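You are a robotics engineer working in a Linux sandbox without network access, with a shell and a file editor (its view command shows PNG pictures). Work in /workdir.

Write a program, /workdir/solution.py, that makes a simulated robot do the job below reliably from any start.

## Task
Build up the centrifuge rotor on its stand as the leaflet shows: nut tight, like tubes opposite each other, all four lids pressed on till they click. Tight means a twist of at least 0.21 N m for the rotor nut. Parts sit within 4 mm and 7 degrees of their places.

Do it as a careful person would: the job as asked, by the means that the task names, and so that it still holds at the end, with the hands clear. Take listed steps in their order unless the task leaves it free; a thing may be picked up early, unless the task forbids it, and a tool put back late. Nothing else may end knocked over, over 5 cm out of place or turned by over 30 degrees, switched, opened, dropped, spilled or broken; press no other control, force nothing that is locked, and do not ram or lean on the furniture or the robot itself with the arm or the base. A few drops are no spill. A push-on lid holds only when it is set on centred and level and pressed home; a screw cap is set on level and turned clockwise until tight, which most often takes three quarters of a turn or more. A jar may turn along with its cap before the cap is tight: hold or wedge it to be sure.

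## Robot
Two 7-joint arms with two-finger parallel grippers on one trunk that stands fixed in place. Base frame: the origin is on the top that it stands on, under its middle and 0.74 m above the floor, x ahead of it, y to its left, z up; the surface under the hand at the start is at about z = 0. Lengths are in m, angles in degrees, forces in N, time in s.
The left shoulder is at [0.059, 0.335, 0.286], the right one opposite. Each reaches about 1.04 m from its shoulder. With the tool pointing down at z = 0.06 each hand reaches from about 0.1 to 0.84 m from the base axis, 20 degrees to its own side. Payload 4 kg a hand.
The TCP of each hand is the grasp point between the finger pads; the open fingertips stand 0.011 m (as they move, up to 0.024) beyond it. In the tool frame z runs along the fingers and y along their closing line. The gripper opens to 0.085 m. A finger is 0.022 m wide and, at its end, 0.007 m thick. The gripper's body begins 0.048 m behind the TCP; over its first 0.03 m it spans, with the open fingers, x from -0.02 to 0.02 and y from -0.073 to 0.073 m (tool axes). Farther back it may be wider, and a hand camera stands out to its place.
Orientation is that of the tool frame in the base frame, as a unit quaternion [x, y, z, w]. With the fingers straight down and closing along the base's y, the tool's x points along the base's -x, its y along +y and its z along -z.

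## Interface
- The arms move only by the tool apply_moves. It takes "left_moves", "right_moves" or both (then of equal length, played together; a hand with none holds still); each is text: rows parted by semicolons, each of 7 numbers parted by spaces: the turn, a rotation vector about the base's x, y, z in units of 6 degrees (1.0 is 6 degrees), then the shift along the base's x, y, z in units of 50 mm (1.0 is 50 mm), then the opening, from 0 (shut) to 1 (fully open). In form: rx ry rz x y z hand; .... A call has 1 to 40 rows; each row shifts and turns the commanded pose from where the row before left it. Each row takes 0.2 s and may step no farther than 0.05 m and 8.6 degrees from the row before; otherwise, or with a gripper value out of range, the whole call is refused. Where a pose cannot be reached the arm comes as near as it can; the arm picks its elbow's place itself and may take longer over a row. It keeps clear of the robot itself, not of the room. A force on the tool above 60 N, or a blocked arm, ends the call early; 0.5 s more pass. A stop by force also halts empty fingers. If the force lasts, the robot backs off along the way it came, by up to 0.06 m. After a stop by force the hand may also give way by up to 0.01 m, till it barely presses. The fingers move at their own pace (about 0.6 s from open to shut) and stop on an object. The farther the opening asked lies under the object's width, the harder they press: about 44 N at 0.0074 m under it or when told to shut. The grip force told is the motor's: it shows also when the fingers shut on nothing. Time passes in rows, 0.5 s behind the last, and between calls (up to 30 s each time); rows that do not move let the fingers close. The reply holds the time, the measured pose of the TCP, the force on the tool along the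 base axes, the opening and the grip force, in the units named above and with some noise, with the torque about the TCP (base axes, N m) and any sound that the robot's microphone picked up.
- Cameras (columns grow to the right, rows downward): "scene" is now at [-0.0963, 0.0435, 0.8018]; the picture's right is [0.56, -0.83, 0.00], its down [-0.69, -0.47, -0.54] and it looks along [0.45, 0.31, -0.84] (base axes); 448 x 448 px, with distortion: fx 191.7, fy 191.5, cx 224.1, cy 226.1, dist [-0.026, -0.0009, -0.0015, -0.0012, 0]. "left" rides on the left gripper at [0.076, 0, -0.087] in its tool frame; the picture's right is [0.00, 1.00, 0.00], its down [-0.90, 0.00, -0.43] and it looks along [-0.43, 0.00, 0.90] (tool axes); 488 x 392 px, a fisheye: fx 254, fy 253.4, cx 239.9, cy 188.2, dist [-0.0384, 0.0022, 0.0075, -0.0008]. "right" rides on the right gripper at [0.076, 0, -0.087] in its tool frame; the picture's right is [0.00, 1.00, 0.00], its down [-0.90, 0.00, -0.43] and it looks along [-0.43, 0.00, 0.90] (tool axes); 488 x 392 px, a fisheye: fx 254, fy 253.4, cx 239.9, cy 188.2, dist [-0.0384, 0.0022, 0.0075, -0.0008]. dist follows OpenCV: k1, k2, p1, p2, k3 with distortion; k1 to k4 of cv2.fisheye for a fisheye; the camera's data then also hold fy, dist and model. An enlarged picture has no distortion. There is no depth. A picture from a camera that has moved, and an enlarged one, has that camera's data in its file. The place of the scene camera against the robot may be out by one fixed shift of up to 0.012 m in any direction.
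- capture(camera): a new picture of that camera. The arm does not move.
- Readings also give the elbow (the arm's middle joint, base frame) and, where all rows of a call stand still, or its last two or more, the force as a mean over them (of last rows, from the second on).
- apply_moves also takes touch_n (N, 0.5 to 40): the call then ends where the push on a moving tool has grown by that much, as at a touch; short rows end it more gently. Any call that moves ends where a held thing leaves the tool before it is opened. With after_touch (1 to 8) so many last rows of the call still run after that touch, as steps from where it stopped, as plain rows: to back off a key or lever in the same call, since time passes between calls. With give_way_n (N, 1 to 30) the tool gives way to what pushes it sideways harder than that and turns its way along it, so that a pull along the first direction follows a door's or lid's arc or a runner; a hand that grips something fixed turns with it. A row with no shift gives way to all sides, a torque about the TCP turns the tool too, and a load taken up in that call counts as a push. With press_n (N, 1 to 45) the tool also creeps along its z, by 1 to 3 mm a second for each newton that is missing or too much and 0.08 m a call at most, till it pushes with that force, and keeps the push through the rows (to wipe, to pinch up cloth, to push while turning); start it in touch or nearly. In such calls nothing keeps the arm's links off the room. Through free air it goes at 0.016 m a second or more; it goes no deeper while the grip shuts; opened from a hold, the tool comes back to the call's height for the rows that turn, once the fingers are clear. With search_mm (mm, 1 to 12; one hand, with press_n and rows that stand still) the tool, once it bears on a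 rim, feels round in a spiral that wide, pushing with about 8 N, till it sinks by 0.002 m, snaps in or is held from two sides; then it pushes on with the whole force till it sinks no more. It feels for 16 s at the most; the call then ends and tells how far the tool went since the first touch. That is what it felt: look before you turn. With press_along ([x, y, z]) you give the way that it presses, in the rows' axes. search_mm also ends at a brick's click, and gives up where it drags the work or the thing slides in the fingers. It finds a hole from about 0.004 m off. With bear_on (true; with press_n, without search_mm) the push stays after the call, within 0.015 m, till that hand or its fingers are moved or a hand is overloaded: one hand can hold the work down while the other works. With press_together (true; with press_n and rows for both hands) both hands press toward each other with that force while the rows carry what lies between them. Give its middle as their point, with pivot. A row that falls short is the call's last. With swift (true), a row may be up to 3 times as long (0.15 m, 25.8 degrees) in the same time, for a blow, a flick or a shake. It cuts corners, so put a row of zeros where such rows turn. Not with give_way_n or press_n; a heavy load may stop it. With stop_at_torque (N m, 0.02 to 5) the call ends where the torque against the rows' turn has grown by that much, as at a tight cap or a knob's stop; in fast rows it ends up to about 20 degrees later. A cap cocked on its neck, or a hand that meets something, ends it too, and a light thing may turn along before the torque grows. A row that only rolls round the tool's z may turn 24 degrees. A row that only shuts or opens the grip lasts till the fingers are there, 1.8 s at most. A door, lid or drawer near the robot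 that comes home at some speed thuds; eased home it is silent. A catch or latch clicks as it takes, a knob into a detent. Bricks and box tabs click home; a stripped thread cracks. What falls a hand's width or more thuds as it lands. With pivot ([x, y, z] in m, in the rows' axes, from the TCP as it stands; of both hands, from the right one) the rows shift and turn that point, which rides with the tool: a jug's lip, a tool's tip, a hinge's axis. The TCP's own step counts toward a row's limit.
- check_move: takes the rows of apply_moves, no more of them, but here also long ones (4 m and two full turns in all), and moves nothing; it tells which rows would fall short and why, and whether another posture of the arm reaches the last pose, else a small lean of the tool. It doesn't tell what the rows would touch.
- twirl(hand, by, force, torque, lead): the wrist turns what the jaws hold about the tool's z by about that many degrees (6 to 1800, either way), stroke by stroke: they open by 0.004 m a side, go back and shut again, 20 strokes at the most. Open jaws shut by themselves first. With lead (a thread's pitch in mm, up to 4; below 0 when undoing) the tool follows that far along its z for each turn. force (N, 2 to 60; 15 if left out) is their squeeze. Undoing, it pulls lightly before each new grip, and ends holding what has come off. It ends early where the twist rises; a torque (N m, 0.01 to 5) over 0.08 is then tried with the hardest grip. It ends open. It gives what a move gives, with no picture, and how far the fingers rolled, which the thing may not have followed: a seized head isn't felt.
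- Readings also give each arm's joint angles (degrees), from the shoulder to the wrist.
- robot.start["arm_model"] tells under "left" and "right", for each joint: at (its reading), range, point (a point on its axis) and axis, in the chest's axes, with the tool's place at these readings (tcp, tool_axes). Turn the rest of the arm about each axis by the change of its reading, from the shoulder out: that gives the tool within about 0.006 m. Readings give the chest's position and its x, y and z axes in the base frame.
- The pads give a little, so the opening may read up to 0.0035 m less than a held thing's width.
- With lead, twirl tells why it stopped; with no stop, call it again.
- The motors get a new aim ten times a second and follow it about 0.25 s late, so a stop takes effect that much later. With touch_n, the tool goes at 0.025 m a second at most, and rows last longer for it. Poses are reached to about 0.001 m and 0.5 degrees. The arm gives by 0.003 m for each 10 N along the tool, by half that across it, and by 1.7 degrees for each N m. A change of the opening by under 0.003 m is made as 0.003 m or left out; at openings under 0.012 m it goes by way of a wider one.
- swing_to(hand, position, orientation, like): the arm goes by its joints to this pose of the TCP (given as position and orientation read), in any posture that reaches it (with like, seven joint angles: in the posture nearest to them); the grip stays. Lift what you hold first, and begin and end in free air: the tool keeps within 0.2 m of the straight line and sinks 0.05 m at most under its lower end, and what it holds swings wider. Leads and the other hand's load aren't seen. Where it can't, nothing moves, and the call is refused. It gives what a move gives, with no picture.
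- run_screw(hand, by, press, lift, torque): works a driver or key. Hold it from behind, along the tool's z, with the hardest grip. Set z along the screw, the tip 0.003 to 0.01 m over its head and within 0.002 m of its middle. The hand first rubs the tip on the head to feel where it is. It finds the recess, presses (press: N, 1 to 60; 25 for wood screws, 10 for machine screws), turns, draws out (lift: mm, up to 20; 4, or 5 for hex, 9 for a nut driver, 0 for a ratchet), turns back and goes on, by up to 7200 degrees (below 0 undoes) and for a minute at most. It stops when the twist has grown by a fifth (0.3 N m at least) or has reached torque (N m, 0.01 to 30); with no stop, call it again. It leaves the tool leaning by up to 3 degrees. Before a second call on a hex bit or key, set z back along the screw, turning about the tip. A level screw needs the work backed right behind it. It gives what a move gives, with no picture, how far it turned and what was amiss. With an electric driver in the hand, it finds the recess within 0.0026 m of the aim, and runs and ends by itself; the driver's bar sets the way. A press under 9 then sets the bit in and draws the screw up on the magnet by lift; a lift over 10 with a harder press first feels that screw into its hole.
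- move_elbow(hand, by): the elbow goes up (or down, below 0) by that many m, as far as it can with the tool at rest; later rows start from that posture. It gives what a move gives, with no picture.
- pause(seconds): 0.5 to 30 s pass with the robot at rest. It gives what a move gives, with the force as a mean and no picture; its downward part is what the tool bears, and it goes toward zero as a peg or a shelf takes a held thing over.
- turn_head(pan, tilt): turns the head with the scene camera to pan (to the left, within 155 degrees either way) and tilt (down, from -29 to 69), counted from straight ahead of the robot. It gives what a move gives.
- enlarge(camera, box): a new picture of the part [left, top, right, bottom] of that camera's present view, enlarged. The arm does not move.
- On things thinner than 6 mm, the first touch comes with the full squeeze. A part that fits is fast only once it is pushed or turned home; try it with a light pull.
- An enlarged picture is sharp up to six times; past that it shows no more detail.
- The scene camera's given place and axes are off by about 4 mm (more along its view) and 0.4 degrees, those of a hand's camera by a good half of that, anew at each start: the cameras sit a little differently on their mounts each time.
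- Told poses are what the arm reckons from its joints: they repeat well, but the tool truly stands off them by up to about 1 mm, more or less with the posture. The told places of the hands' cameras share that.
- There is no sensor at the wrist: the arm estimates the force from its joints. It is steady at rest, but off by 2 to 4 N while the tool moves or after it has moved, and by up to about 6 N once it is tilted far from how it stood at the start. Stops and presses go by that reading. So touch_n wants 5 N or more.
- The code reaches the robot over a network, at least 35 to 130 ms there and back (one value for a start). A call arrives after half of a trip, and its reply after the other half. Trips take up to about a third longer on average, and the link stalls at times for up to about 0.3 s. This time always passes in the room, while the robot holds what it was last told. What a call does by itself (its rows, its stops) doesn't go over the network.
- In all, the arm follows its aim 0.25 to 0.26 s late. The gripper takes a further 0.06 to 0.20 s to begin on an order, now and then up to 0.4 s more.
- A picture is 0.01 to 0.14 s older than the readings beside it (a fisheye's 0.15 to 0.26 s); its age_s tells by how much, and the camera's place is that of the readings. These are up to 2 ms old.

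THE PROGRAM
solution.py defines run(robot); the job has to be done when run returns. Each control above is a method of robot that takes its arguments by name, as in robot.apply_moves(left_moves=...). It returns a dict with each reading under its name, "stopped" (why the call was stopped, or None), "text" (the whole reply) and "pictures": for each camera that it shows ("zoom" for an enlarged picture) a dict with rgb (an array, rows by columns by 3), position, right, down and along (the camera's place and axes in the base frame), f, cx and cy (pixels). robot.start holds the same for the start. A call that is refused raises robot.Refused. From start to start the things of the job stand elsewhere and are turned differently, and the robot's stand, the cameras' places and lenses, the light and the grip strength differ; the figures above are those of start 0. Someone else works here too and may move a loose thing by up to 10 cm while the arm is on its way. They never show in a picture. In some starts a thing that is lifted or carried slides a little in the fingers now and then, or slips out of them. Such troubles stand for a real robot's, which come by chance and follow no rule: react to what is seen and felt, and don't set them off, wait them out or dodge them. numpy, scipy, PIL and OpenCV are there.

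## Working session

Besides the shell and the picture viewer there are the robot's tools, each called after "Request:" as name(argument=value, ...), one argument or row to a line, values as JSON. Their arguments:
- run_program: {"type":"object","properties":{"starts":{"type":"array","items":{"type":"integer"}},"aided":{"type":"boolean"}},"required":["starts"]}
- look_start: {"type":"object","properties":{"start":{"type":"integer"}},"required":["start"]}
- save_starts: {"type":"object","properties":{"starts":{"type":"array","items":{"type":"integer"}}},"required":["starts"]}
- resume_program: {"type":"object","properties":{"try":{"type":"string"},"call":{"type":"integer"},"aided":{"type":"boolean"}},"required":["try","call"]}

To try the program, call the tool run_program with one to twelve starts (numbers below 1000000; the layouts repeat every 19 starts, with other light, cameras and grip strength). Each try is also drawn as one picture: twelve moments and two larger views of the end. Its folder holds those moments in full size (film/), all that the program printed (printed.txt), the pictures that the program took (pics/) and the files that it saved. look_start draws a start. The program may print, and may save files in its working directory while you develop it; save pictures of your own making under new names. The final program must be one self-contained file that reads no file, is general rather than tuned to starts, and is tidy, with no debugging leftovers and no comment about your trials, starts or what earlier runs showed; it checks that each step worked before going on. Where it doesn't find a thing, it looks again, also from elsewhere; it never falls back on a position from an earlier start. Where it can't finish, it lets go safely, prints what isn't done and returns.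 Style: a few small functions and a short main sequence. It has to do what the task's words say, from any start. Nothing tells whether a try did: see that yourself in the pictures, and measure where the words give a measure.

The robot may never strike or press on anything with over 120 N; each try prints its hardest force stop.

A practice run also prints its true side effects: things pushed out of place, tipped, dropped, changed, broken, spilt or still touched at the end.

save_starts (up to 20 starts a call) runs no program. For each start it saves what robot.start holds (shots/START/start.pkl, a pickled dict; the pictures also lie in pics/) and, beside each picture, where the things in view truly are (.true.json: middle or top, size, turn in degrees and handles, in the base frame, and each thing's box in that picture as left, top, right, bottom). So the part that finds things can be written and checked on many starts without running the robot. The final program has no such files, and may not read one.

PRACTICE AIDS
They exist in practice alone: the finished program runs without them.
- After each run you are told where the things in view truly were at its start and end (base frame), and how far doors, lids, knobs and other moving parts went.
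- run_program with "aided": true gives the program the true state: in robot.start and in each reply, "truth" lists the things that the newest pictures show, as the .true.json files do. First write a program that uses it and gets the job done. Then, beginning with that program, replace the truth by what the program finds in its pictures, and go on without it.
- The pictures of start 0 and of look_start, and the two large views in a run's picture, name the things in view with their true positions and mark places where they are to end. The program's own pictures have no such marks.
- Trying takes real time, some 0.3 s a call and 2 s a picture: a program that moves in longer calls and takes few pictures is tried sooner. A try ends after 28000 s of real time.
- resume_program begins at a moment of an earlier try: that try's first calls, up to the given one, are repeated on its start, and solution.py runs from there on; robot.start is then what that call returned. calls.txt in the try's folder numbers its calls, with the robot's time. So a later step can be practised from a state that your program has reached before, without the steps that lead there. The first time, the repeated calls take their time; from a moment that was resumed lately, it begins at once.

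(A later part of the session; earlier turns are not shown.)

```bash
cd /workdir && cat src/e_arm.py src/f_look.py
```

```text
# ---------------------------------------------------------------- the robot

OPEN = 0.085


class Trouble(Exception):
    """A step did not work out."""


class Refusal(Trouble):
    """The robot refused a call and did not move."""


class Arm:
    def __init__(self, robot, side):
        self.robot, self.side, self.reply = robot, side, robot.start
        self.opening, self.clicks = OPEN, 0
        self.wide = Picture(robot.start["pictures"][side])
        self.mount, self.correction = np.linalg.inv(self.tool) @ self.wide.told, np.eye(4)

    def read(self, name):
        return np.array(self.reply[f"{self.side}_{name}"])

    @property
    def tool(self):
        return pose(self.read("position"), Rotation.from_quat(self.read("orientation")).as_matrix())

    def call(self, control, **arguments):
        try:
            self.reply = {**self.reply, **getattr(self.robot, control)(**arguments)}
        except self.robot.Refused as refusal:
            raise Refusal(f"{control} was refused: {refusal}") from refusal
        self.clicks += bool(re.search("heard:.*(snap|click)", self.reply["text"]))
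        return self.reply

    def rows(self, rows, **options):
        text = ";".join(" ".join(f"{value:.5f}" for value in [*row, self.opening / OPEN]) for row in rows)
        return self.call("apply_moves", **{f"{self.side}_moves": text}, **options)["stopped"]

    def move(self, *goals, **options):
        """Goes straight from goal to goal and tells why it stopped, if it did."""
        rows = []
        for start, goal in zip([self.tool, *goals], goals):
            shift, twist = (goal - start)[:3, 3], rotation_between(start, goal)
            count = int(max(np.linalg.norm(shift) / 0.025, np.linalg.norm(twist) / 6)) + 1
            rows += [np.r_[twist / 6, shift / 0.05] / count] * count
        return self.rows(rows + [np.zeros(6)], **options)

    def arrive(self, goal):
        if np.linalg.norm((goal - self.tool)[:3, 3]) > 0.006 or np.linalg.norm(rotation_between(self.tool, goal)) > 3:
            raise Trouble(f"the hand fell short ({self.reply['stopped']})")

    def go(self, goal):
        self.move(goal)
        self.arrive(goal)

    def swing(self, goal, joints=None):
        """Goes by the joints; where that is refused, by way of a high pose with the fingers down."""
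        joints = postures(self.side, goal[None, None])[0][0, 0] if joints is None else joints
        try:
            self.swing_directly(goal, joints)
        except Refusal:
            midway = ((self.tool + goal)[:3, 3] / 2 - SHOULDER[self.side]) * [1, 1, 0]
            high = pose(SHOULDER[self.side] + 0.42 * unit(unit(midway) + [0.5, 0, 0]) + 0.1 * UP, tool_axes(0.0, 0.0))
            via = np.r_[inverse(self.side, high, 0, 1)[:6], (self.read("joint angles")[6] + joints[6]) / 2]
            self.swing_directly(forward(self.side, via)[0], via)
            self.swing_directly(goal, joints)

    def swing_directly(self, goal, joints):
        orientation = Rotation.from_matrix(goal[:3, :3]).as_quat()
        self.call("swing_to", hand=self.side, position=goal[:3, 3].tolist(), orientation=orientation.tolist(),
                  like=joints.tolist())
        self.arrive(goal)

    def grip(self, opening):
        self.opening = float(np.clip(opening, 0, OPEN))
        self.rows([np.zeros(6)])

    def capture(self):
        self.wide = Picture(self.call("capture", camera=self.side)["pictures"][self.side], self.correction)
        return self.wide

    def close_up(self, kind, frame, margin=0.012):
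        """An enlarged picture of a part that is expected at frame."""
        self.wide.camera = self.tool @ self.mount @ self.correction
        pixels, size = self.wide.project(place(frame, kind.hull(margin))), np.array(self.wide.rgb.shape[1::-1])
        side = np.clip(np.ptp(pixels, axis=0).max(), 82, 300)
        corner = np.clip((pixels.min(0) + pixels.max(0) - side) / 2, 0, size - side)
        box = [int(value) for value in (*corner, *corner + side)]
        return Picture(self.call("enlarge", camera=self.side, box=box)["pictures"]["zoom"], self.correction)


# ---------------------------------------------------------------- choosing poses

TRAVEL_HEIGHT, LIFT, OVER_ROTOR, JAW_PLAY, ABOVE_LUGS = 0.31, 0.14, 0.17, 0.012, 0.013
PAD = 0.0105  # from the TCP to the middle of what the fingers cover when they hold something
YAWS, PITCHES = np.meshgrid(np.arange(0.0, 360, 10), np.arange(-20.0, 71, 5), indexing="ij")
ROBOT = [Part(Kind("mast", 0, None, [(50, 800)]), pose([-0.01, 0, 0])),
         *[Part(Kind("shoulder", 0, None, [(52, 400)]), pose(point * [1, 1, 0])) for point in SHOULDER.values()]]


def hand_spheres(opening):
    """Centres in the tool frame and radii of spheres that fill the gripper, its camera and the wrist."""
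    h = opening * 500
    finger = [(6, h + 3, 16, 6), (6, h + 4, 4, 6), (5, h + 6, -8, 8), (4, h + 12, -19, 11), (0, h + 20, -30, 12),
              (8, h + 5, -34, 12), (0, h / 2 + 42, -52, 13), (0, 56, -74, 15), (0, 22, -68, 22)]
    spheres = [(a * x, b * y, z, r) for x, y, z, r in finger for a in (1, -1) for b in (1, -1)]
    spheres += [(0, 0, -105, 42), (0, 0, -145, 45), (0, 0, -195, 50), (0, 0, -250, 55), (76, 0, -102, 28)]
    spheres = np.unique(spheres, axis=0) / 1000
    return spheres[:, :3], spheres[:, 3]


def gaps(centres, radii, obstacles):
    """The least gap between any of each set of spheres and the obstacles."""
    least = np.full(len(centres), 1.0)
    for part in obstacles:
        kind, local = part.kind, place(np.linalg.inv(part.frame), centres)
        out = flat(local) - kind.radius
        if kind.fold == 4:
            out = np.maximum(out, abs(local[..., :2]).max(-1) - kind.lines[0][:, 0].max())
        solids = [(out, 0.012), (flat(local) - 0.017, kind.height)] if kind is STAND else [(out, kind.height)]
        for out, height in solids:
            over = abs(local[..., 2] - height / 2) - height / 2
            least = np.minimum(least, (np.hypot(np.maximum(out, 0), np.maximum(over, 0)) - radii).min(-1))
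    return least


def path_costs(side, paths, opening, obstacles):
    """The first joint angles of each path of tool poses, and how awkward or tight the path is."""
    joints, costs = postures(side, paths)
    centres, radii = hand_spheres(opening)
    _, elbow, wrist = forward(side, joints[:, -1])
    forearm = np.linspace(wrist, (elbow + wrist) / 2, 3, axis=1)
    centres, radii = np.concatenate([place(paths[:, -1], centres), forearm], 1), np.r_[radii, [0.06] * 3]
    gap, (hand, sizes) = gaps(centres, radii, [*obstacles, *ROBOT]), hand_spheres(OPEN)
    for tools in np.swapaxes(paths, 0, 1)[:-1]:
        gap = np.minimum(gap, gaps(place(tools, hand), sizes, ROBOT))
    blocked = (gap < 0.001) | ((centres[..., 2] - radii).min(1) < -0.001)
    return joints[:, 0], np.where(blocked, np.inf, costs + 6 * np.clip(1 - gap / 0.02, 0, 1) ** 2)


def top_grips(kind):
    """Tool poses that hold a part near its top, in its own frame, for each of YAWS and PITCHES."""
    axes = tool_axes(YAWS, PITCHES)
    height = kind.grip + 0.011 * (abs(axes[..., 2, 2]) + abs(axes[..., 2, 0]))
    height += ABOVE_LUGS * (kind is BUCKET) * (abs(wrap(YAWS, 180)) > 30)
    return pose(height[..., None] * UP - PAD * axes[..., 2], axes)


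def raised(tool, height):
    return shifted(tool, np.maximum(height - tool[..., 2:3, 3], 0) * UP)


def backed_off(tool, by):
    """The tool raised the steepest way on which its jaws do not move sideways."""
    return shifted(tool, by * unit(UP - tool[..., 2:3, 1] * tool[..., :3, 1]))


def pick_paths(grasp):
    """The poses on the way to a grasp: at travel height, over the part, and round it."""
    hover = backed_off(grasp, LIFT)
    back = np.clip(TRAVEL_HEIGHT - hover[..., 2:3, 3], 0, 0.15) * hover[..., :3, 2]
    return np.stack([raised(shifted(hover, -back), TRAVEL_HEIGHT), hover, grasp], -3)


def seat_paths(seat, goal):
    """The poses on the way to a seat: at travel height, where the seat shows past the held part, over it, and home."""
    over = shifted(goal, (OVER_ROTOR - seat[2, 3]) * UP)
    back = np.interp(180 - lean(goal), [18, 45, 60, 70], [0.06, 0.12, 0.18, 0.23])
    look = shifted(over, -back[..., None] * unit(goal[..., :3, 0] * [1, 1, 0]))
    return np.stack([raised(look, TRAVEL_HEIGHT), look, over, goal], -3)


def view_pose(side, point, yaw, slant=0.0):
    """An easy tool pose from which the point shows clear of the fingers, looking down and by slant toward yaw."""
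    axes = tool_axes(YAWS, PITCHES).reshape(-1, 3, 3)
    sight = axes @ unit(np.array([-0.27, 0, 0.96]))
    tools = pose(point - 0.44 * sight - axes @ [0.076, 0, -0.087], axes)
    costs = path_costs(side, tools[:, None], OPEN, [])[1] + 100 * np.maximum(TRAVEL_HEIGHT - tools[:, 2, 3], 0)
    if slant:
        costs += (flat(sight - slant * heading(yaw)) / 0.12) ** 2
    else:
        costs += (flat(sight) / 0.3) ** 2 + (wrap(YAWS.ravel() - yaw) / 40) ** 2
    if costs.min() == np.inf:
        raise Trouble("a place is out of sight")
    return tools[costs.argmin()]


# ---------------------------------------------------------------- looking over the bench

CLEAR_FIT, FAINT_FIT, SLOT_RADIUS, REACH = 0.24, 0.17, 0.078, 0.56
CAMERA_DOUBT = np.array([0.004, 0.004, 0.004, 0.3, 0.3, 0.3])
# For each kind: the height of its foot when it is home, and where it first meets the rotor.
HOME = {YOKE: (0.061, 0.112), NUT: (0.104, 0.112), BUCKET: (0.013, 0.075), LID: (0.0865, 0.093),
        NARROW_ADAPTER: (0.017, 0.093), WIDE_ADAPTER: (0.017, 0.093),
        NARROW_TUBE: (0.021, 0.105), WIDE_TUBE: (0.021, 0.105)}
TUBES = {NARROW_TUBE: NARROW_ADAPTER, WIDE_TUBE: WIDE_ADAPTER}


class Bench:
    """What is known of the stand, the parts fitted to it, the loose parts round it and the one in the hand."""

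    def __init__(self, arm):
        self.arm, self.stand, self.fitted, self.loose = arm, None, {}, []
        self.taken, self.held, self.aim = None, None, None
        self.middle = SHOULDER[arm.side] * [1, 0.8, 0] + [0.47, 0, 0]
        self.first_views, self.places, self.grey = [], [], None
        self.trying, self.failed = np.eye(4), []

    def obstacles(self, *but):
        return [part for part in [self.stand, *self.loose, *self.fitted.values()] if part not in but]

    def forget(self, part):
        self.loose = [other for other in self.loose if other is not part]

    def beneath(self, slot):
        return [self.stand] + [part for (kind, at), part in self.fitted.items() if at == slot or kind is YOKE]

    def missing(self):
        known = [part.kind for part in self.obstacles() if part]
        return [kind for kind in KINDS if known.count(kind) < kind.count and kind is not RACK]

    def inward(self, points):
        """How far the points lie from the stand toward the robot's other side, where the leaflet leans."""
        return (self.stand.foot[1] - points[..., 1]) * np.sign(SHOULDER[self.arm.side][1])

    def seat(self, kind, slot):
        """Where the foot of a part belongs."""
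        frame = self.fitted.get((YOKE, None), self.stand).frame
        if slot is not None:
            frame = frame @ pose(SLOT_RADIUS * heading(90.0 * slot), turn("z", 90.0 * slot + 90))
        return shifted(frame, (HOME[kind][0] - frame[2, 3]) * UP)


def close_up(bench, part, margin=0.012):
    """An enlarged picture of the part, with the parts that may hide some of it."""
    picture = bench.arm.close_up(part.kind, part.frame, margin)
    carried = [Part(bench.taken.kind, bench.arm.tool @ bench.held)] if bench.taken else []
    near = [other for other in bench.obstacles(part, bench.stand) if flat(other.foot - part.foot) < 0.09]
    picture.screens = near + carried
    return picture


def measure(bench, part, slack):
    """The part fitted anew to a close-up, or None where it does not show."""
    seen = fit([close_up(bench, part)], part.kind, part.frame, slack, None if part.upright else pose(part.middle))
    return seen if seen.score > (CLEAR_FIT if part.upright else FAINT_FIT) else None


def follow_stand(bench, found, pictures):
    """Takes over where the stand is now, with all that is fitted to it."""
    stand, yoke = next((part for part in found if part.kind is STAND), None), bench.fitted.get((YOKE, None))
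    if not stand or stand.score < 0.2 or (yoke and flat(stand.foot - bench.stand.foot) < 0.006):
        return
    if yoke:
        nearest = min(pictures, key=lambda picture: flat(picture.eye - stand.foot))
        seen = fit([nearest], YOKE, shifted(yoke.frame, stand.foot - bench.stand.foot), [4, 4, 0, 0, 0, 45])
        change = seen.frame @ np.linalg.inv(yoke.frame)
        for part in bench.fitted.values():
            part.frame = change @ part.frame
    bench.stand = stand


def view(arm, point, yaw, slant=0.0):
    arm.swing(view_pose(arm.side, point, yaw, slant))
    arm.call("pause", seconds=0.5)


def take_stock(bench, pictures):
    found = [part for part in detect(pictures, KINDS, bench.middle, REACH) if part.score > 0.2]
    follow_stand(bench, found, pictures)
    bench.loose = []
    for kind in KINDS[1:] if bench.stand else []:
        wanted = kind.count - sum(part.kind is kind for part in bench.fitted.values())
        parts = [part for part in found if part.kind is kind and flat(part.foot - bench.stand.foot) > STAND.radius]
        bench.loose += parts[:wanted]


def examine(bench, spot):
    """Looks from above and from three sides for a missing part near the spot, however it rests; gives it or None."""
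    def likely(parts):
        known = bench.obstacles(bench.stand)
        parts = [part for part in parts if has_colour(pictures[0], bench.grey, part) and part.middle[2] > 0.004]
        parts = [part for part in parts if part.kind in TUBES or gaps(part.middle[None, None], 0, known)[0] > 0.005]
        return sorted(parts, key=lambda part: 0.06 * (part.kind is LID) - part.score)

    view(bench.arm, spot, 0.0)
    pictures = [close_up(bench, Part(STAND, pose(spot)), 0.0)]
    guesses = [part for kind in bench.missing() for part in likely(ways_to_rest(pictures[0], kind, spot))[:4]]
    for yaw in (0.0, 120.0, 240.0) if guesses else ():
        view(bench.arm, spot, yaw, 0.45)
        pictures.append(close_up(bench, Part(STAND, pose(spot)), 0.0))
    for part in likely(fit_fallen(pictures, part.kind, part.frame, [6, 6, 14, 0, 16, 10]) for part in guesses)[:1]:
        seen = right_way_round(pictures, part)
        if seen.score > CLEAR_FIT + 0.06 * (seen.kind not in (NUT, *TUBES)):
            return seen


def find_strays(bench, pictures, known):
    """Keeps the known parts that still stand where they stood, and examines what is new till none is missing."""
    def stays(part, others):
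        return any(other.kind is part.kind and flat(other.middle - part.middle) < 0.008 for other in others)

    moved = [part for part in bench.loose if not stays(part, known)]
    bench.loose = [part for part in known if stays(part, bench.loose)] + [part for part in moved if part.kind is RACK]
    likely = [part for part in known if not part.upright] + [part for part in moved if part.score > 0.5]
    tried, grid = [], plan_grid(bench.middle, REACH)
    while bench.missing() and len(tried) < 8:
        spots = [part.middle * [1, 1, 0] for part in likely if part.kind in bench.missing()]
        spots += changes(pictures, bench.first_views, bench.obstacles(bench.stand), grid)
        spots = [spot for spot in spots if all(flat(spot - other) > 0.025 for other in tried)]
        if not spots:
            return
        tried.append(min(spots, key=lambda spot: bench.inward(spot) > 0.18))
        with suppress(Trouble):
            bench.loose += filter(None, [examine(bench, tried[-1])])


def survey(bench):
    """Looks over the top in front of the arm, and again from other sides while parts are missing."""
    arm, pictures = bench.arm, []
    outward = np.sign(SHOULDER[arm.side][1])
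    spots = [(x, y) for y, order in ((-0.18, 1), (0.12, -1)) for x in (0.14, 0.36, 0.58, 0.8)[::order]]
    arm.grip(OPEN)
    for yaw, offset in ((0, 0), (70, 0.08), (-70, -0.08)):
        for x, y in spots:
            view(arm, SHOULDER[arm.side] * [1, 1, 0] + [x + offset, y * outward, 0], yaw)
            pictures.append(arm.capture())
        known = bench.loose
        take_stock(bench, pictures)
        if bench.first_views:
            find_strays(bench, pictures, known)
        if not bench.stand or not bench.missing():
            break
    return pictures


def calibrate(arm, part):
    """Finds how the hand camera truly sits, from one part seen at two heights and from opposite sides."""
    kind, views = part.kind, []
    for yaw in bearing(part.foot - SHOULDER[arm.side]) + np.array([-90.0, 90]):
        for back, height in ((0.12, 0.32), (0, 0.19), (0, 0.32)):
            goal = pose(part.foot - back * heading(yaw) + height * UP, tool_axes(yaw, 0.0))
            arm.swing(goal) if back else arm.go(goal)
            arm.call("pause", seconds=0.5)
            picture = arm.close_up(kind, part.frame, 0.018)
            seen = fit([picture], kind, part.frame, [14, 14, 6, 0, 0, 0])
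            if seen.score < CLEAR_FIT:
                withdraw(arm)
                raise Trouble(f"the {kind.name} is not where it was")
            edges = kind.edges(seen.frame, picture.eye)
            views.append((picture, edge_matches(picture, picture.gradients(1.2), seen.frame, edges, 1.5)))

    def errors(guess):
        frame, misfits = shifted(part.frame, np.r_[guess[6:], 0] / 1000), []
        for picture, matches in views:
            picture.camera = picture.told @ nudge(guess[:6] * CAMERA_DOUBT)
            misfits.append(misfit(picture, frame, matches) * matches[3] * pixel_size(picture, part.foot) / 0.001)
        return np.concatenate([guess[:6], *misfits])

    result = least_squares(errors, least_squares(errors, np.zeros(8)).x, loss="soft_l1", f_scale=0.5)
    if np.median(abs(result.fun)) > 0.2:
        raise Trouble("the views of one part do not agree")
    arm.correction = nudge(result.x[:6] * CAMERA_DOUBT)


def withdraw(arm):
    """Lifts the hand straight out of the parts, then up and back to travel height."""
    path = pick_paths(arm.tool)
    if arm.tool[2, 3] < TRAVEL_HEIGHT - 0.01:
        arm.move(path[1] if path[1, 2, 3] < TRAVEL_HEIGHT else raised(arm.tool, TRAVEL_HEIGHT))
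    if arm.tool[2, 3] < TRAVEL_HEIGHT - 0.01:
        arm.move(path[0])


def find_bench(arm, idle):
    """Parks the idle arm and finds the parts before the other; None where the stand is not there."""
    idle.swing(pose(SHOULDER[idle.side] * [1, 1.3, 0] + [0.3, 0, 0.45], tool_axes(0.0, 0.0)))
    withdraw(arm)
    bench = Bench(arm)
    for attempt in range(3):
        pictures = survey(bench)
        marks = [part for part in bench.loose if part.kind in (BUCKET, WIDE_ADAPTER, NARROW_ADAPTER)]
        if len(marks) <= attempt:
            return None
        try:
            calibrate(arm, sorted(marks, key=lambda part: abs(flat(part.foot - SHOULDER[arm.side]) - 0.44))[attempt])
            take_stock(bench, [Picture(picture.data, arm.correction) for picture in pictures])
            break
        except Trouble as trouble:
            print(f"Camera check: {trouble}")
    bench.first_views = pictures
    bench.places = [(a.foot + b.foot) * [0.5, 0.5, 0] for a, b in combinations_with_replacement(bench.loose, 2)]
    bench.grey = np.median([top_grey(picture.rgb) for picture in pictures], 0)
    return bench
```

```bash
cd /workdir && cat src/g_job.py
```

```text
# ---------------------------------------------------------------- taking parts


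def bench_costs(bench, paths, opening, obstacles):
    """Like path_costs; it also keeps the wrist high over the leaflet."""
    joints, costs = path_costs(bench.arm.side, paths, opening, obstacles)
    wrist = place(paths[:, -1], np.array([[0, 0, -0.12], [0, 0, -WRIST_TO_TCP]]))
    return joints, costs + np.interp((bench.inward(wrist) - wrist[..., 2]).max(1), [0.04, 0.08], [0, 40])


def seat_costs(bench, kind, slot, goals):
    paths = seat_paths(bench.seat(kind, slot), goals)
    return paths, *bench_costs(bench, paths, kind.width + JAW_PLAY, bench.obstacles(*bench.beneath(slot)))


def seating_grips(bench, kind, slot):
    """The grips from which the part can be seated, and how hard that is from each."""
    grips = top_grips(kind)
    costs = seat_costs(bench, kind, slot, bench.seat(kind, slot) @ grips.reshape(-1, 4, 4))[2]
    fold = 2 if kind is BUCKET else len(YAWS)
    costs = np.tile(costs.reshape(fold, -1).min(0), fold).reshape(YAWS.shape)
    askew = abs(wrap(YAWS, 180))
    costs += (kind is BUCKET) * np.where(askew > 30, 12, (askew / 20) ** 2) + (np.minimum(PITCHES, 0) / 8) ** 2
    return grips[costs < np.inf], costs[costs < np.inf]


def moving_grips(kind):
    """Grips anywhere along the part; shallow ones cost more, and those from which it can only be laid down."""
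    shares = (0.2, 0.4) if kind is BUCKET else (0.2, 0.45, 0.65, 0.88)
    yaw, pitch, share, shallow = map(np.ravel, np.meshgrid(YAWS[:, 0], np.arange(-135.0, 136, 7.5), shares, [0, 0.006]))
    axes = tool_axes(yaw, pitch)
    grips = pose(np.outer(share * kind.height, UP) - (PAD + shallow)[:, None] * axes[..., 2], axes)
    stands = (pitch > -18) & (pitch < 70) & (grips[:, 2, 3] > 0.3 * kind.height)
    costs = np.where(stands, 0, 10) + 2 * (share - 0.6) ** 2 + 800 * shallow
    centres, radii = hand_spheres(kind.width)
    body = centres[:, 2] < -0.06
    clear = gaps(place(grips, centres[body]), radii[body], [Part(kind, np.eye(4))]) > 0
    return grips[clear], costs[clear]


def retry_costs(bench, tools):
    """Extra costs for tool poses like those with which this step has failed."""
    costs = np.zeros(len(tools))
    for failed in bench.failed:
        alike = np.interp((tools[:, :3, :3] * failed[:3, :3]).sum((1, 2)), [2.8, 3], [0, 8])
        costs += alike * (flat(tools[:, :3, 3] - failed[:3, 3]) < 0.015)
    return costs


def grasp_options(part, grips, costs):
    """Tool poses that take the part as it rests with the fingertips off the top, and their costs."""
    grasps = part.frame @ grips
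    tips = grasps[:, 2, 3] + (PAD + 0.011) * grasps[:, 2, 2] - 0.011 * abs(grasps[:, 2, 0])
    costs = costs + ((180 - lean(grasps)) / 25) ** 2 + (grasps[:, 2, 1] / 0.2) ** 2
    usable = (lean(grasps) > 105) & (abs(grasps[:, 2, 1]) < 0.72) & (tips > -0.008)
    return shifted(grasps, np.maximum(0.002 - tips, 0)[:, None] * UP)[usable], costs[usable]


def neighbours(bench, part):
    """The things to keep the hand off when taking the part: all but those that it sits in."""
    axis = np.linspace(part.foot, part.at(part.kind.height), 5)[None]
    holders = bench.obstacles(*[other for other in bench.loose if other.kind is not RACK])
    holders = [other for other in holders if lean(part.frame) < 30 and gaps(axis, 0, [other])[0] <= 0]
    return bench.obstacles(part, *holders)


def plan_pick(bench, parts, grips):
    """The easiest of the parts, the path to its grasp and the joints that start it; None where there is no way."""
    plans = []
    for part in parts:
        grasps, costs = grasp_options(part, *grips)
        if len(grasps):
            paths = pick_paths(grasps)
            joints, tight = bench_costs(bench, paths, part.kind.width + JAW_PLAY, neighbours(bench, part))
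            costs = costs + tight + retry_costs(bench, grasps)
            plans.append((costs.min(), part, paths[costs.argmin()], joints[costs.argmin()]))
    cost, *plan = min(plans, key=lambda plan: plan[0], default=[np.inf])
    return plan if cost < np.inf else None


def holding(arm):
    """Whether something keeps the fingers from shutting as far as they were told."""
    return arm.read("width") > arm.opening + 0.003


def check_surroundings(bench, part):
    """Makes sure that nothing new stands round the part or on its way to the stand."""
    middle, reach = (part.foot + bench.stand.foot) / 2, flat(part.foot - bench.stand.foot) / 2 + 0.1
    for seen in detect([bench.arm.capture()], KINDS[2:], middle, reach):
        known = any(flat(seen.foot - other.middle) < other.kind.radius + 0.015 for other in bench.obstacles())
        if seen.score > 0.4 and not known and flat(seen.foot - bench.stand.foot) > STAND.radius + 0.04:
            raise Trouble(f"a {seen.kind.name} has been moved")


def look_at(bench, part):
    twist = 12 * bool(part.kind.fold or not part.upright)
    seen = measure(bench, part, [8, 8, 4 * (part.kind in TUBES and part.upright), 0, 0, twist])
    if not seen:
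        bench.forget(part)
        raise Trouble(f"the {part.kind.name} is not where it was")
    part.frame = seen.frame


def reach_for(bench, part, path):
    """From over the part, looks at it and lowers the open fingers round it."""
    arm, kind, before = bench.arm, part.kind, part.frame
    look_at(bench, part)
    stands = abs(part.frame[2, 2]) > 0.97
    change = pose(part.foot - before[:3, 3]) if stands else part.frame @ np.linalg.inv(before)
    grasp, top = change @ path[2], place(part.frame, kind.hull())[:, 2].max()
    arm.opening = kind.width + JAW_PLAY
    arm.go(backed_off(grasp, max(top + 0.034 - grasp[2, 3], 0)))
    arm.move(grasp, touch_n=8)
    arm.arrive(grasp)
    if not measure(bench, part, [3, 3, 3, 0, 0, 0]):
        raise Trouble(f"the {kind.name} is not between the fingers")


def carry(bench, *goals, joints=None):
    """Moves with the held part, by a swing where joints are given."""
    arm, kind = bench.arm, bench.taken.kind
    arm.move(*goals) if joints is None else arm.swing(*goals, joints)
    if not holding(arm):
        raise Trouble(f"the {kind.name} has slipped out")
    arm.arrive(goals[-1])


def is_clear(bench, tools):
    """Whether the hand and its part keep off all things at these tool poses."""
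    centres, radii = hand_spheres(bench.taken.kind.width)
    hull = place(bench.held, bench.taken.kind.hull())
    return gaps(place(tools, np.r_[centres, hull]), np.r_[radii, 0 * hull[:, 0]], bench.obstacles()).min() > 0.016


def lift_out(bench):
    """Carries the taken part up to the stand, no higher than the things on the way ask for, and lifts it there."""
    tool, part = bench.arm.tool, bench.taken
    ahead = (bench.stand.foot - part.middle) * [1, 1, 0]
    ahead = unit(ahead) * max(flat(ahead) - STAND.radius - part.kind.radius - 0.03, 0)
    way, top = between(tool, shifted(tool, ahead), 30), max(OVER_ROTOR - part.foot[2], 0.06)
    lift = next((lift for lift in np.arange(0.025, top, 0.015) if is_clear(bench, shifted(way, lift * UP))), top)
    carry(bench, *shifted(way[[0, -1]], lift * UP), shifted(way[-1], top * UP))


def approach(bench, part, path, joints):
    bench.trying = path[2]
    withdraw(bench.arm)
    bench.arm.swing(path[0], joints)
    bench.arm.go(path[1])
    return part, path


def take(bench, parts, grips):
    """Grips the easiest of the parts and lifts it out; False where none can be gripped."""
    arm, plan = bench.arm, plan_pick(bench, parts, grips)
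    if plan and plan[0].kind is BUCKET and plan[0].upright:
        look_at(bench, approach(bench, *plan)[0])
        plan = plan_pick(bench, plan[:1], grips)
    if not plan:
        return False
    part, path = approach(bench, *plan)
    if len(bench.failed) < 2:
        check_surroundings(bench, part)
    reach_for(bench, part, path)
    arm.grip(part.kind.width - 0.012 if part.kind.width > 0.03 else 0)
    if not holding(arm) or arm.read("width") > part.kind.width + 0.004:
        arm.grip(part.kind.width + JAW_PLAY)
        raise Trouble(f"the {part.kind.name} is not gripped as it should be")
    bench.taken, bench.held = part, np.linalg.inv(arm.tool) @ part.frame
    bench.held[1, 3] = 0
    bench.forget(part)
    lift_out(bench)
    return True


def let_go(bench, opening):
    bench.arm.grip(opening)
    bench.taken = None
    withdraw(bench.arm)


def regrip_costs(bench, kind, frames):
    """How hard it is to take a part that lies at each of the frames by its top."""
    axes = tool_axes(bearing(frames[:, :3, 2]), np.full(len(frames), -25.0))
    grasps = raised(pose(place(frames, 0.9 * kind.height * UP[None])[:, 0] + PAD * UP, axes), 0.027)
    return np.minimum(bench_costs(bench, pick_paths(grasps), kind.width + JAW_PLAY, bench.obstacles())[1], 20)


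def set_down(bench):
    """Stands the held part on a place that has come free, or lays it there where it or the grip asks for that."""
    arm, kind, others, spots = bench.arm, bench.taken.kind, bench.obstacles(), np.array(bench.places)
    crowding = 60 * np.maximum(0.12 - gaps(spots[:, None], 0, others), 0)
    crowding += (np.maximum(abs(flat(spots - SHOULDER[arm.side]) - 0.48) - 0.15, 0) / 0.1) ** 2
    level = pose(np.zeros(3), turn("z", 90 - bearing(bench.held[1, :3])))
    tilts = {YOKE: [0.0], NARROW_TUBE: [90.0, -90.0]}.get(kind, [0.0, 90.0, -90.0])
    ways = [(index, tilt, yaw) for index in crowding.argsort()[:24:2] for tilt in tilts for yaw in YAWS[:, 0]]
    frames = np.array([kind.resting(spots[index], tilt, yaw) @ level for index, tilt, yaw in ways])
    paths, opening = pick_paths(frames @ np.linalg.inv(bench.held)), min(kind.width + 0.03, OPEN)
    joints, costs = bench_costs(bench, paths, opening, others)
    costs += [crowding[index] for index, _, _ in ways] + retry_costs(bench, paths[:, 2])
    costs += np.where(lean(frames) > 45, 11 + regrip_costs(bench, kind, frames), 0)
    costs[gaps(place(frames, kind.hull()), 0, others) < 0.002] = np.inf
    best = costs.argmin()
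    if costs[best] == np.inf:
        raise Trouble(f"the {kind.name} cannot be set down as it is held")
    bench.trying = paths[best, 2]
    withdraw(arm)
    carry(bench, paths[best, 0], joints=joints[best])
    carry(bench, paths[best, 1])
    arm.move(shifted(paths[best, 2], -0.004 * UP), touch_n=8)
    bench.loose.append(Part(kind, frames[best]))
    let_go(bench, opening)


def take_neighbour(bench, parts):
    """Takes the nearest loose thing that may keep the hand from one of the parts."""
    def distance(other):
        return min(gaps(place(part.frame, part.kind.hull())[None], 0, [other])[0] for part in parts)

    others = [other for other in bench.loose if other.kind not in (RACK, NARROW_TUBE, parts[0].kind)]
    for other in sorted(others, key=distance):
        if distance(other) < 0.08 and take(bench, [other], moving_grips(other.kind)):
            bench.places = [spot for spot in bench.places if flat(spot - other.middle) > 0.05]
            return True
    return False


def pick(bench, kind, slot):
    """Takes a part by a grip from which it can be seated; where there is none, it first sets the part down anew."""
    seating = seating_grips(bench, kind, slot)
    for _ in range(6):
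        parts = [part for part in bench.loose if part.kind is kind]
        parts = [part for part in parts if flat(part.middle - bench.stand.foot) < STAND.radius] or parts
        if take(bench, [part for part in parts if part.upright or kind is not BUCKET], seating):
            return
        if not parts or not (take(bench, parts, moving_grips(kind)) or take_neighbour(bench, parts)):
            break
        measure_held(bench)
        set_down(bench)
    raise Trouble(f"no {kind.name} can be taken")


# ---------------------------------------------------------------- seating parts


def measure_held(bench):
    """Finds how the part lies in the fingers now."""
    arm, kind = bench.arm, bench.taken.kind
    frame = arm.tool @ bench.held
    axis, jaws = frame[:3, 2], arm.tool[:3, 1]
    pivot = pose(arm.tool[:3, 3] + PAD * arm.tool[:3, 2], np.c_[np.cross(jaws, axis), jaws, axis])
    pictures, twist = [arm.close_up(kind, frame, 0.02)], 4 * (kind is YOKE)
    near = fit(pictures, kind, frame, [2, 0.6, 4, 0, 0, twist], pivot)
    far = fit(pictures, kind, frame, [12, 0.6, 20, 0, 20, twist], pivot)
    seen = far if far.score > near.score + 0.05 else near
    if seen.score < FAINT_FIT:
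        raise Trouble(f"the {kind.name} does not show in the fingers")
    bench.held = np.linalg.inv(arm.tool) @ seen.frame


def measure_seat(bench, kind, slot):
    """Looks at what takes the part and gives the pose of the part's foot in it."""
    if kind is YOKE:
        base, slack = bench.stand, [8, 8, 0, 0, 0, 0]
    elif kind in (NUT, BUCKET):
        base, slack = bench.fitted[YOKE, None], [6, 6, 0, 0, 0, 10]
    else:
        base, slack = bench.fitted[TUBES.get(kind, BUCKET), slot], [5, 5, 0, 0, 0, 0]
    seen = measure(bench, base, slack)
    if not seen:
        pictures = [bench.arm.capture()]
        follow_stand(bench, detect(pictures, [STAND], bench.stand.foot, 0.12), pictures)
        raise Trouble(f"the {base.kind.name} is not where it was")
    base.frame = seen.frame
    seat = bench.seat(kind, slot)
    return seat if kind in (YOKE, NUT, BUCKET) else shifted(seat, (base.foot - seat[:3, 3]) * [1, 1, 0])


def bring(bench, path, joints):
    """Carries the part to where its seat shows: straight where the arm can and the way is clear, else by a swing."""
    arm, way = bench.arm, between(bench.arm.tool, path[1], 12)
    along, cost = postures(arm.side, np.r_[way, path[2:]][None])
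    now = arm.read("joint angles")
    easy = cost[0] < 5 and along[0, 0, 5] * now[5] > 0 and abs(along[0, 0, 6] - now[6]) < 90
    if not easy or not is_clear(bench, way) or len(bench.failed) > 2:
        withdraw(arm)
        carry(bench, path[0], joints=joints)
    carry(bench, path[1])


def lower(bench, foot_at):
    """Lowers the held part till it bears, and feels for the way in where that is too soon."""
    arm, kind = bench.arm, bench.taken.kind
    home, entry = HOME[kind]
    lowest = home + (0.013 if kind in TUBES.values() else -0.004)

    def is_in():
        if not holding(arm):
            raise Trouble(f"the {kind.name} has slipped out")
        return (arm.tool @ bench.held)[2, 3] < max(lowest, home) + (0.004 if kind is NUT else 0.009)

    if not arm.move(foot_at(entry + 0.004), touch_n=10):
        arm.move(foot_at(lowest), touch_n=10)
    if not is_in():
        arm.rows(np.zeros((3, 6)), press_n=10, search_mm=4, press_along=[0, 0, -1])
    if not is_in():
        raise Trouble(f"the {kind.name} did not go in")


def insert(bench, kind, slot):
    """Brings the held part to its seat, lines it up by sight, lowers it and lets go."""
    arm, (home, entry) = bench.arm, HOME[kind]
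    turns = pose(np.zeros(3), turn("z", np.arange(0.0, 360, 180 if kind is BUCKET else 10)))
    paths, joints, costs = seat_costs(bench, kind, slot, bench.seat(kind, slot) @ turns @ np.linalg.inv(bench.held))
    costs += (abs(joints - arm.read("joint angles")).max(1) / 180) ** 2 + retry_costs(bench, paths[:, -1])
    best = costs.argmin()
    if costs[best] == np.inf:
        raise Trouble(f"the {kind.name} cannot be seated as it is held")
    bench.trying = paths[best, -1]
    bring(bench, paths[best], joints[best])
    seat = measure_seat(bench, kind, slot) @ turns[best]
    bench.aim = Part(kind, seat)

    def foot_at(height):
        return shifted(seat, (height - home) * UP) @ np.linalg.inv(bench.held)

    measure_held(bench)
    carry(bench, foot_at(OVER_ROTOR))
    arm.move(foot_at(entry + 0.012), touch_n=10)
    measure_held(bench)
    lower(bench, foot_at)
    let_go(bench, kind.width + JAW_PLAY)


def hover_upright(bench, part):
    """Brings the open hand, fingers straight down, over a part on the rotor; gives the path down to its foot."""
    arm = bench.arm
    paths = pick_paths(pose(part.at(0.0245), tool_axes(YAWS[:, 0], 0 * YAWS[:, 0])))
    joints, costs = path_costs(arm.side, paths, part.kind.width + JAW_PLAY, [])
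    best = (costs + (abs(joints - arm.read("joint angles")).max(1) / 60) ** 2).argmin()
    withdraw(arm)
    arm.swing(paths[best, 0], joints[best])
    arm.opening = OPEN
    return paths[best]


def inspect(bench, seat):
    """The part as it sits in or on its seat, seen from two sides, or None."""
    arm, kind, pictures = bench.arm, seat.kind, []
    over = raised(hover_upright(bench, seat)[2], 0.22)
    for side in (-0.045, 0.045):
        arm.go(over @ pose([-0.03, side, 0]))
        pictures.append(close_up(bench, seat, 0.018))
    twist, top = 8 * bool(kind.fold), shifted(seat.frame, kind.height * UP)
    seen = fit(pictures, kind, seat.frame, [4, 4, 5, 0, 0, twist])
    if seen.score < CLEAR_FIT + 0.1 or not at_home(seen, seat):
        rise = 0.01 * UP
        askew = fit(pictures, kind, shifted(seat.frame, rise), [10, 10, 20, 12, 12, twist], shifted(top, rise))
        seen = max(seen, askew, key=lambda part: part.score - 0.03 * (part is askew))
    return seen if seen.score > CLEAR_FIT and has_colour(pictures[0], bench.grey, seen) else None


def lined_up(seen, seat):
    off = seen.at(seen.kind.height) - seat.at(seat.kind.height)
    turned = abs(wrap(bearing(seen.frame[:3, 0]) - bearing(seat.frame[:3, 0]), 180)) * (seen.kind is BUCKET)
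    return flat(off) < 0.0045 and lean(seen.frame) < 6 and turned < 6


def at_home(seen, seat):
    return lined_up(seen, seat) and abs(seen.middle[2] - seat.middle[2]) < 0.0035


# ---------------------------------------------------------------- making parts fast

NUT_TIGHT, NUT_TORQUE, NUT_PITCH = 0.095, 0.35, 1.5


def tighten(bench, nut):
    arm, path = bench.arm, hover_upright(bench, nut)
    arm.go(path[1])
    reach_for(bench, nut, path)
    for _ in range(6):
        reply = arm.call("twirl", hand=arm.side, by=720, force=20, torque=NUT_TORQUE, lead=NUT_PITCH)
        if "torque asked" in reply["text"]:
            return
    raise Trouble("the nut does not come tight")


def press_home(arm, part, force):
    """Presses on the top or the rim of a seated part, harder step by step, till it clicks or up to force."""
    top, clicks = pose(part.at(part.kind.height + 0.024), arm.tool[:3, :3]), arm.clicks
    arm.grip(part.kind.mouth)
    arm.go(shifted(top, 0.015 * UP))
    at_rest = arm.read("wrist_force")[2]
    arm.move(shifted(top, -0.015 * UP), touch_n=6)
    pushed = np.zeros(3)
    while arm.clicks == clicks and arm.read("wrist_force")[2] - at_rest < force and pushed[2] > -0.06:
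        step = (top - arm.tool)[:3, 3] * [1, 1, 0] - 0.003 * UP
        arm.move(shifted(arm.tool, step))
        pushed += step
    arm.move(shifted(arm.tool, -pushed))
    arm.move(shifted(arm.tool, 0.03 * UP))


def make_fast(bench, seen, slot, clicks):
    """Tightens the nut or presses home what needs it, and books the part once it shows in its place."""
    arm, kind, seat = bench.arm, seen.kind, bench.aim
    if kind is NUT:
        tighten(bench, seen)
        seat.frame = shifted(seat.frame, (NUT_TIGHT - seat.foot[2]) * UP)
        seen = inspect(bench, seat)
    elif lined_up(seen, seat) and (not at_home(seen, seat) or (kind is LID and arm.clicks == clicks)):
        press_home(arm, seen, 50 if kind is LID else 20)
        seen = inspect(bench, seat)
    if not seen or not at_home(seen, seat):
        raise Trouble(f"the {kind.name} is not home")
    if kind is LID and arm.clicks == clicks:
        raise Trouble("the lid did not click")
    level = turn("z", bearing(seen.frame[:3, 0]))
    bench.fitted[kind, slot] = Part(kind, pose(np.r_[seen.foot[:2], seat.foot[2]], level))
    withdraw(arm)


# ---------------------------------------------------------------- the job

STEPS = [(YOKE, None), (NUT, None), *[(BUCKET, slot) for slot in (0, 2, 1, 3)],
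         (NARROW_ADAPTER, 0), (NARROW_ADAPTER, 2), (WIDE_ADAPTER, 1), (WIDE_ADAPTER, 3),
         (NARROW_TUBE, 0), (NARROW_TUBE, 2), (WIDE_TUBE, 1), (WIDE_TUBE, 3), *[(LID, slot) for slot in (0, 2, 1, 3)]]


def recover(bench, kind):
    """Gets the hand clear after a trouble and finds out how things are; gives the part if it is in its seat."""
    if not holding(bench.arm):
        bench.taken = None
    withdraw(bench.arm)
    if bench.taken and (bench.taken.kind is not kind or len(bench.failed) % 3 == 0):
        set_down(bench)
    if bench.taken:
        return None
    seen = bench.aim and inspect(bench, bench.aim)
    if not seen:
        withdraw(bench.arm)
        survey(bench)
    return seen


def fit_part(bench, kind, slot):
    """Takes a part, seats it and makes it fast; where a step goes wrong, it looks again and goes on from there."""
    clicks, bench.aim, bench.failed = bench.arm.clicks, None, []
    for attempt in range(10):
        try:
            seen = recover(bench, kind) if attempt else None
            if seen and attempt % 3 == 2 and not (kind is LID and bench.arm.clicks > clicks):
                take(bench, [seen], seating_grips(bench, kind, slot))
            elif not seen and not bench.taken:
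                pick(bench, kind, slot)
            if bench.taken:
                insert(bench, kind, slot)
                seen = inspect(bench, bench.aim)
            if not seen:
                raise Trouble(f"the {kind.name} is not in its seat")
            make_fast(bench, seen, slot, clicks)
            return True
        except Trouble as trouble:
            print(f"Looking again: {trouble}")
            bench.failed.append(bench.trying)
    return False


def give_up(bench, steps):
    """Sets down what the hand still holds, and tells what is left undone."""
    try:
        if bench and bench.taken and holding(bench.arm):
            set_down(bench)
        elif bench:
            withdraw(bench.arm)
    except Trouble as trouble:
        print(f"Stopping: {trouble}")
    print("Not fitted:", ", ".join(kind.name for kind, _ in steps))


def run(robot):
    arms = [Arm(robot, side) for side in ("left", "right")][::1 if robot.start["head pan, tilt"][0] > 0 else -1]
    bench = find_bench(*arms) or find_bench(*arms[::-1])
    for done, step in enumerate(STEPS):
        if not bench or not fit_part(bench, *step):
            return give_up(bench, STEPS[done:])
    print("The rotor is built up.")
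```

```bash
cd /workdir && cat dev_log.py x_force.py build.sh brief.sh vf.py ed.py; cat x_exam.py
```

```text
import pickle, time, os
LOG = open('log.txt', 'w'); N = [0]; T0 = time.time()
def log(*a): LOG.write(' '.join(map(str, a)) + '\n'); LOG.flush()
def f1(v, s=1): return '[' + ' '.join(f'{x*s:.1f}' for x in np.ravel(v)) + ']'
_call, _fit, _stock, _plan, _cal = Arm.call, fit, take_stock, plan_pick, calibrate
LAST = {}; QUIET = [False]
def call(self, control, **kw):
    N[0] += 1
    try: r = _call(self, control, **kw)
    except Trouble as e: log(N[0], 'REFUSED', e); raise
    LAST['arm'] = self
    if control not in ('capture', 'enlarge', 'pause'):
        extra = [l for l in r['text'].split('\n') if l and not l.startswith(('t:', 'left', 'right', 'chest', 'head'))]
        o = {k: v for k, v in kw.items() if k in ('touch_n', 'by', 'press_n', 'search_mm')}
        log(N[0], control[:5], o or '', f"t={r['t']}/{time.time()-T0:.0f} p={f1(self.read('position'),1e3)} F={f1(self.read('wrist_force'))} w={self.read('width')*1e3:.1f}", ('q=' + str(self.read('joint angles').round().astype(int).tolist())) if control == 'swing_to' else '', extra or '')
    elif control != 'pause':
        p = r['pictures'].get('zoom' if control == 'enlarge' else self.side)
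        p['n'] = N[0]; p['tool'] = self.tool; p['corr'] = self.correction; p['truth'] = r.get('truth')
        if control == 'capture': pickle.dump(p, open(f'w{N[0]:04d}.pkl', 'wb'))
    return r
Arm.call = call
def fit(pictures, kind, frame, slack, pivot=None):
    r = _fit(pictures, kind, frame, slack, pivot); p = pictures[-1]; n = p.data.get('n', 0)
    if QUIET[0]: return r
    pv = frame if pivot is None else pivot
    e = np.linalg.inv(pv) @ r.frame @ np.linalg.inv(frame) @ pv
    tr = [t for t in p.data.get('truth') or [] if kind.name.split()[-1] in t['name'].split()[-1] and np.linalg.norm(np.subtract(t['centre'], r.at(kind.height / 2))) < .03]
    ts = f" truth-fit {f1(np.subtract(tr[0]['centre'], r.at(kind.height / 2)), 1e3)} tilt {tr[0]['tilt']}" if tr else ''
    log(f"   {n} fit {kind.name} {'2v ' if len(pictures) > 1 else 'held ' if pivot is not None else ''}score {r.score:.2f} foot {f1(r.foot,1e3)} d={f1(e[:3,3],1e3)}{f1(Rotation.from_matrix(e[:3,:3]).as_rotvec(degrees=True))}{ts}")
    d = dict(p.data, kind=kind.name, frame=frame, slack=slack, pivot=pivot, result=r.frame, score=r.score)
    d['rgb'] = cv2.imencode('.jpg', p.rgb, [1, 97])[1]
    if len(pictures) > 1: d['other'] = dict(pictures[0].data, rgb=cv2.imencode('.jpg', pictures[0].rgb, [1, 97])[1])
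    if not os.path.exists(f'f{n:04d}.pkl'): pickle.dump(d, open(f'f{n:04d}.pkl', 'wb'))
    return r
def take_stock(bench, pictures):
    _stock(bench, pictures)
    log('STOCK', [(p.kind.name, f1(p.foot[:2], 1e3), round(float(p.score), 2)) for p in [bench.stand] + bench.loose if p], 'missing', [k.name for k in bench.missing()])
def plan_pick(bench, parts, grips):
    r = _plan(bench, parts, grips)
    if not r: log('PLAN none', [(p.kind.name, f1(p.middle, 1e3), round(lean(p.frame))) for p in parts]); return r
    g = r[1][-1]
    log(f'PLAN {r[0].kind.name} {"direct" if len(grips[0]) < 690 else "move"} h={(np.linalg.inv(r[0].frame) @ g)[2,3]*1e3:.0f} at {f1(r[0].middle,1e3)} tilt {lean(r[0].frame):.0f} yaw {bearing(g[:3,0]):.0f} pitch {np.degrees(np.arcsin(g[2,0])):.0f} roll {np.degrees(np.arcsin(g[2,1])):.0f}')
    return r
_ex, _cu, PICS = examine, close_up, []
def close_up(*a):
    PICS.append(_cu(*a)); del PICS[:-4]; return PICS[-1]
def examine(bench, spot):
    log('EXAMINE', f1(spot, 1e3), [k.name for k in bench.missing()]); PICS.clear(); QUIET[0] = True; t = time.time()
    try: r = _ex(bench, spot)
    finally: QUIET[0] = False
    pickle.dump((spot, [p.data for p in PICS], bench.arm.wide.data, [k.name for k in bench.missing()], [(p.kind.name, p.frame) for p in bench.obstacles()]), open(f'e{N[0]:04d}.pkl', 'wb'))
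    log('  ->', r and (r.kind.name, f1(r.middle, 1e3), 'tilt', round(lean(r.frame)), 'yaw', round(bearing(r.frame[:3, 2])), round(float(r.score), 2)), round(time.time() - t))
    return r
def calibrate(arm, part):
    r = _cal(arm, part); c = arm.correction
    log('CAL', r, f1(c[:3, 3], 1e3), np.round(Rotation.from_matrix(c[:3, :3]).as_rotvec(degrees=True), 2))
    return r

def print(*a):
    import builtins; builtins.print(N[0], *a); log('PRINT', *a)

_lift = lift_out; DROP = [None]
def lift_out(bench):
    if DROP[0] is None: return _lift(bench)
    h, DROP[0] = DROP[0], None
    arm, kind, o = bench.arm, bench.taken.kind, bench.arm.opening
    if h < .16: arm.move(shifted(arm.tool, (h + .05 * (kind is NARROW_TUBE)) * UP))
    else: _lift(bench)
    log('DROP', kind.name, round(h, 3), f1((arm.tool @ bench.held)[:3, 3], 1e3)); print('DROP', kind.name, round(h, 2))
    arm.opening = min(kind.width + .02, OPEN); arm.move(shifted(arm.tool, .03 * UP + .02 * heading(h * 1e5))); arm.grip(o)
    raise Trouble('forced drop')

def run(robot):
    arms = [Arm(robot, side) for side in ("left", "right")][::1 if robot.start["head pan, tilt"][0] > 0 else -1]
    bench = find_bench(*arms)
    rng = np.random.default_rng(int(abs(bench.stand.foot[0]) * 1e7))
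    drops = set(rng.choice(18, 5, replace=False).tolist())
    for i, (kind, slot) in enumerate(STEPS):
        need = None if kind is YOKE else (YOKE, None) if slot is None or kind is BUCKET else (TUBES.get(kind, BUCKET), slot)
        if need and need not in bench.fitted: continue
        DROP[0] = rng.uniform(.07, .19) if i in drops else None
        if not fit_part(bench, kind, slot):
            print('FAILED', kind.name)
            with suppress(Trouble):
                if bench.taken and holding(bench.arm): set_down(bench)
            bench.taken = None
    print('fitted', len(bench.fitted))
#!/bin/bash
cd /workdir
if [ "$1" = final ]; then cat src/*.py > solution.py; else cat src/*.py dev_log.py $2 > solution.py; fi
python -m py_compile solution.py
python seg.py $1 $2 $3 ${4:-170} | grep "EXAM\|->\|PLAN\|PRINT\|left the\|leant\|REFUS\|^DROP"
from dev import *
from pm import tile
K={k.name:k for k in KINDS}
def rec(run,n):
    d=pickle.load(open(f'runs/{run}/f{n:04d}.pkl','rb')); out=[]
    for e in ([d['other']] if 'other' in d else [])+[d]:
        e=dict(e,rgb=cv2.imdecode(e['rgb'],1)); out.append(Picture(e,e['corr']))
    return d,out
def draw(p,kind,frames):
    s=2; im=cv2.resize(np.ascontiguousarray(p.rgb[...,::-1]),None,fx=s,fy=s,interpolation=cv2.INTER_CUBIC)
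    for f,c in zip(frames,((0,255,0),(0,0,255),(255,0,255))):
        for q in p.project(place(f,kind.edges(f,p.eye)[0])): cv2.circle(im,tuple(((q+.5)*s).astype(int)),1,c,-1)
    return im
if __name__=='__main__':
    ims=[]
    for a in sys.argv[2:]:
        run,n=a.split(':'); d,ps=rec(run,int(n))
        ims+=[draw(p,K[d['kind']],[d['frame'],d['result']]) for p in ps]
    c=min(len(ims),3); tile(ims,c,int(sys.argv[1]))
def sub(path, old, new, count=1):
    s=open(path).read()
    assert s.count(old)>=1, (path, old)
    open(path,'w').write(s.replace(old,new,count))
def cut(path, a, b, new):
    s=open(path).read(); i=s.index(a); j=s.index(b,i) if b else len(s)
    open(path,'w').write(s[:i]+new+s[j:])

def run(robot):
    import glob
    robot.start = {**robot.pause(seconds=0.5), **robot.capture(camera='left')}
    robot.start['pictures'] = {**robot.start['pictures'], **robot.capture(camera='right')['pictures']}
    side = 'left' if abs(robot.start['right_position'][2] - .45) < .01 else 'right'
    arm = Arm(robot, side); bench = Bench(arm)
    me = arm.capture().rgb.astype(float)
    runs = [sorted(glob.glob(f'/workdir/runs/018_start{s}/w*.pkl')) for s in (51, 52, 53, 54)]
    fs = min(runs, key=lambda fs: abs(pickle.load(open(fs[-1], 'rb'))['rgb'] - me).mean()); log(fs[0])
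    arm.correction = pickle.load(open(fs[-1], 'rb'))['corr']
    bench.first_views = [Picture(pickle.load(open(f, 'rb')), arm.correction) for f in fs[:8]]
    take_stock(bench, bench.first_views)
    pictures = [Picture(pickle.load(open(f, 'rb')), arm.correction) for f in fs[-16:-8]]
    known = [p for p in bench.loose if p.kind is not NUT]; take_stock(bench, pictures)
    stays = lambda part, others: any(other.kind is part.kind and flat(other.middle - part.middle) < 0.008 for other in others)
    moved = [part for part in bench.loose if not stays(part, known) and part.score > .3 and part.kind is not RACK]
    bench.loose = [part for part in known if stays(part, bench.loose)]
    spots = changes(pictures, bench.first_views, bench.obstacles(bench.stand), plan_grid(bench.middle, REACH))[:6]
    spots += [p.foot for p in moved if min(flat(np.array(spots) - p.foot)) > .03]
    for spot in spots:
        out = []
        for yaw, slant in ((0., 0), (0., .45), (120., .45), (240., .45)):
            try: view(arm, spot + .02 * UP, yaw, slant)
            except Trouble as e: log(e); continue
            out.append(arm.close_up(STAND, pose(spot), 0.).data)
        pickle.dump((spot, out, arm.capture().data, [k.name for k in bench.missing()], [(p.kind.name, p.frame) for p in bench.obstacles()]), open(f'e{N[0]:04d}.pkl', 'wb'))
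```

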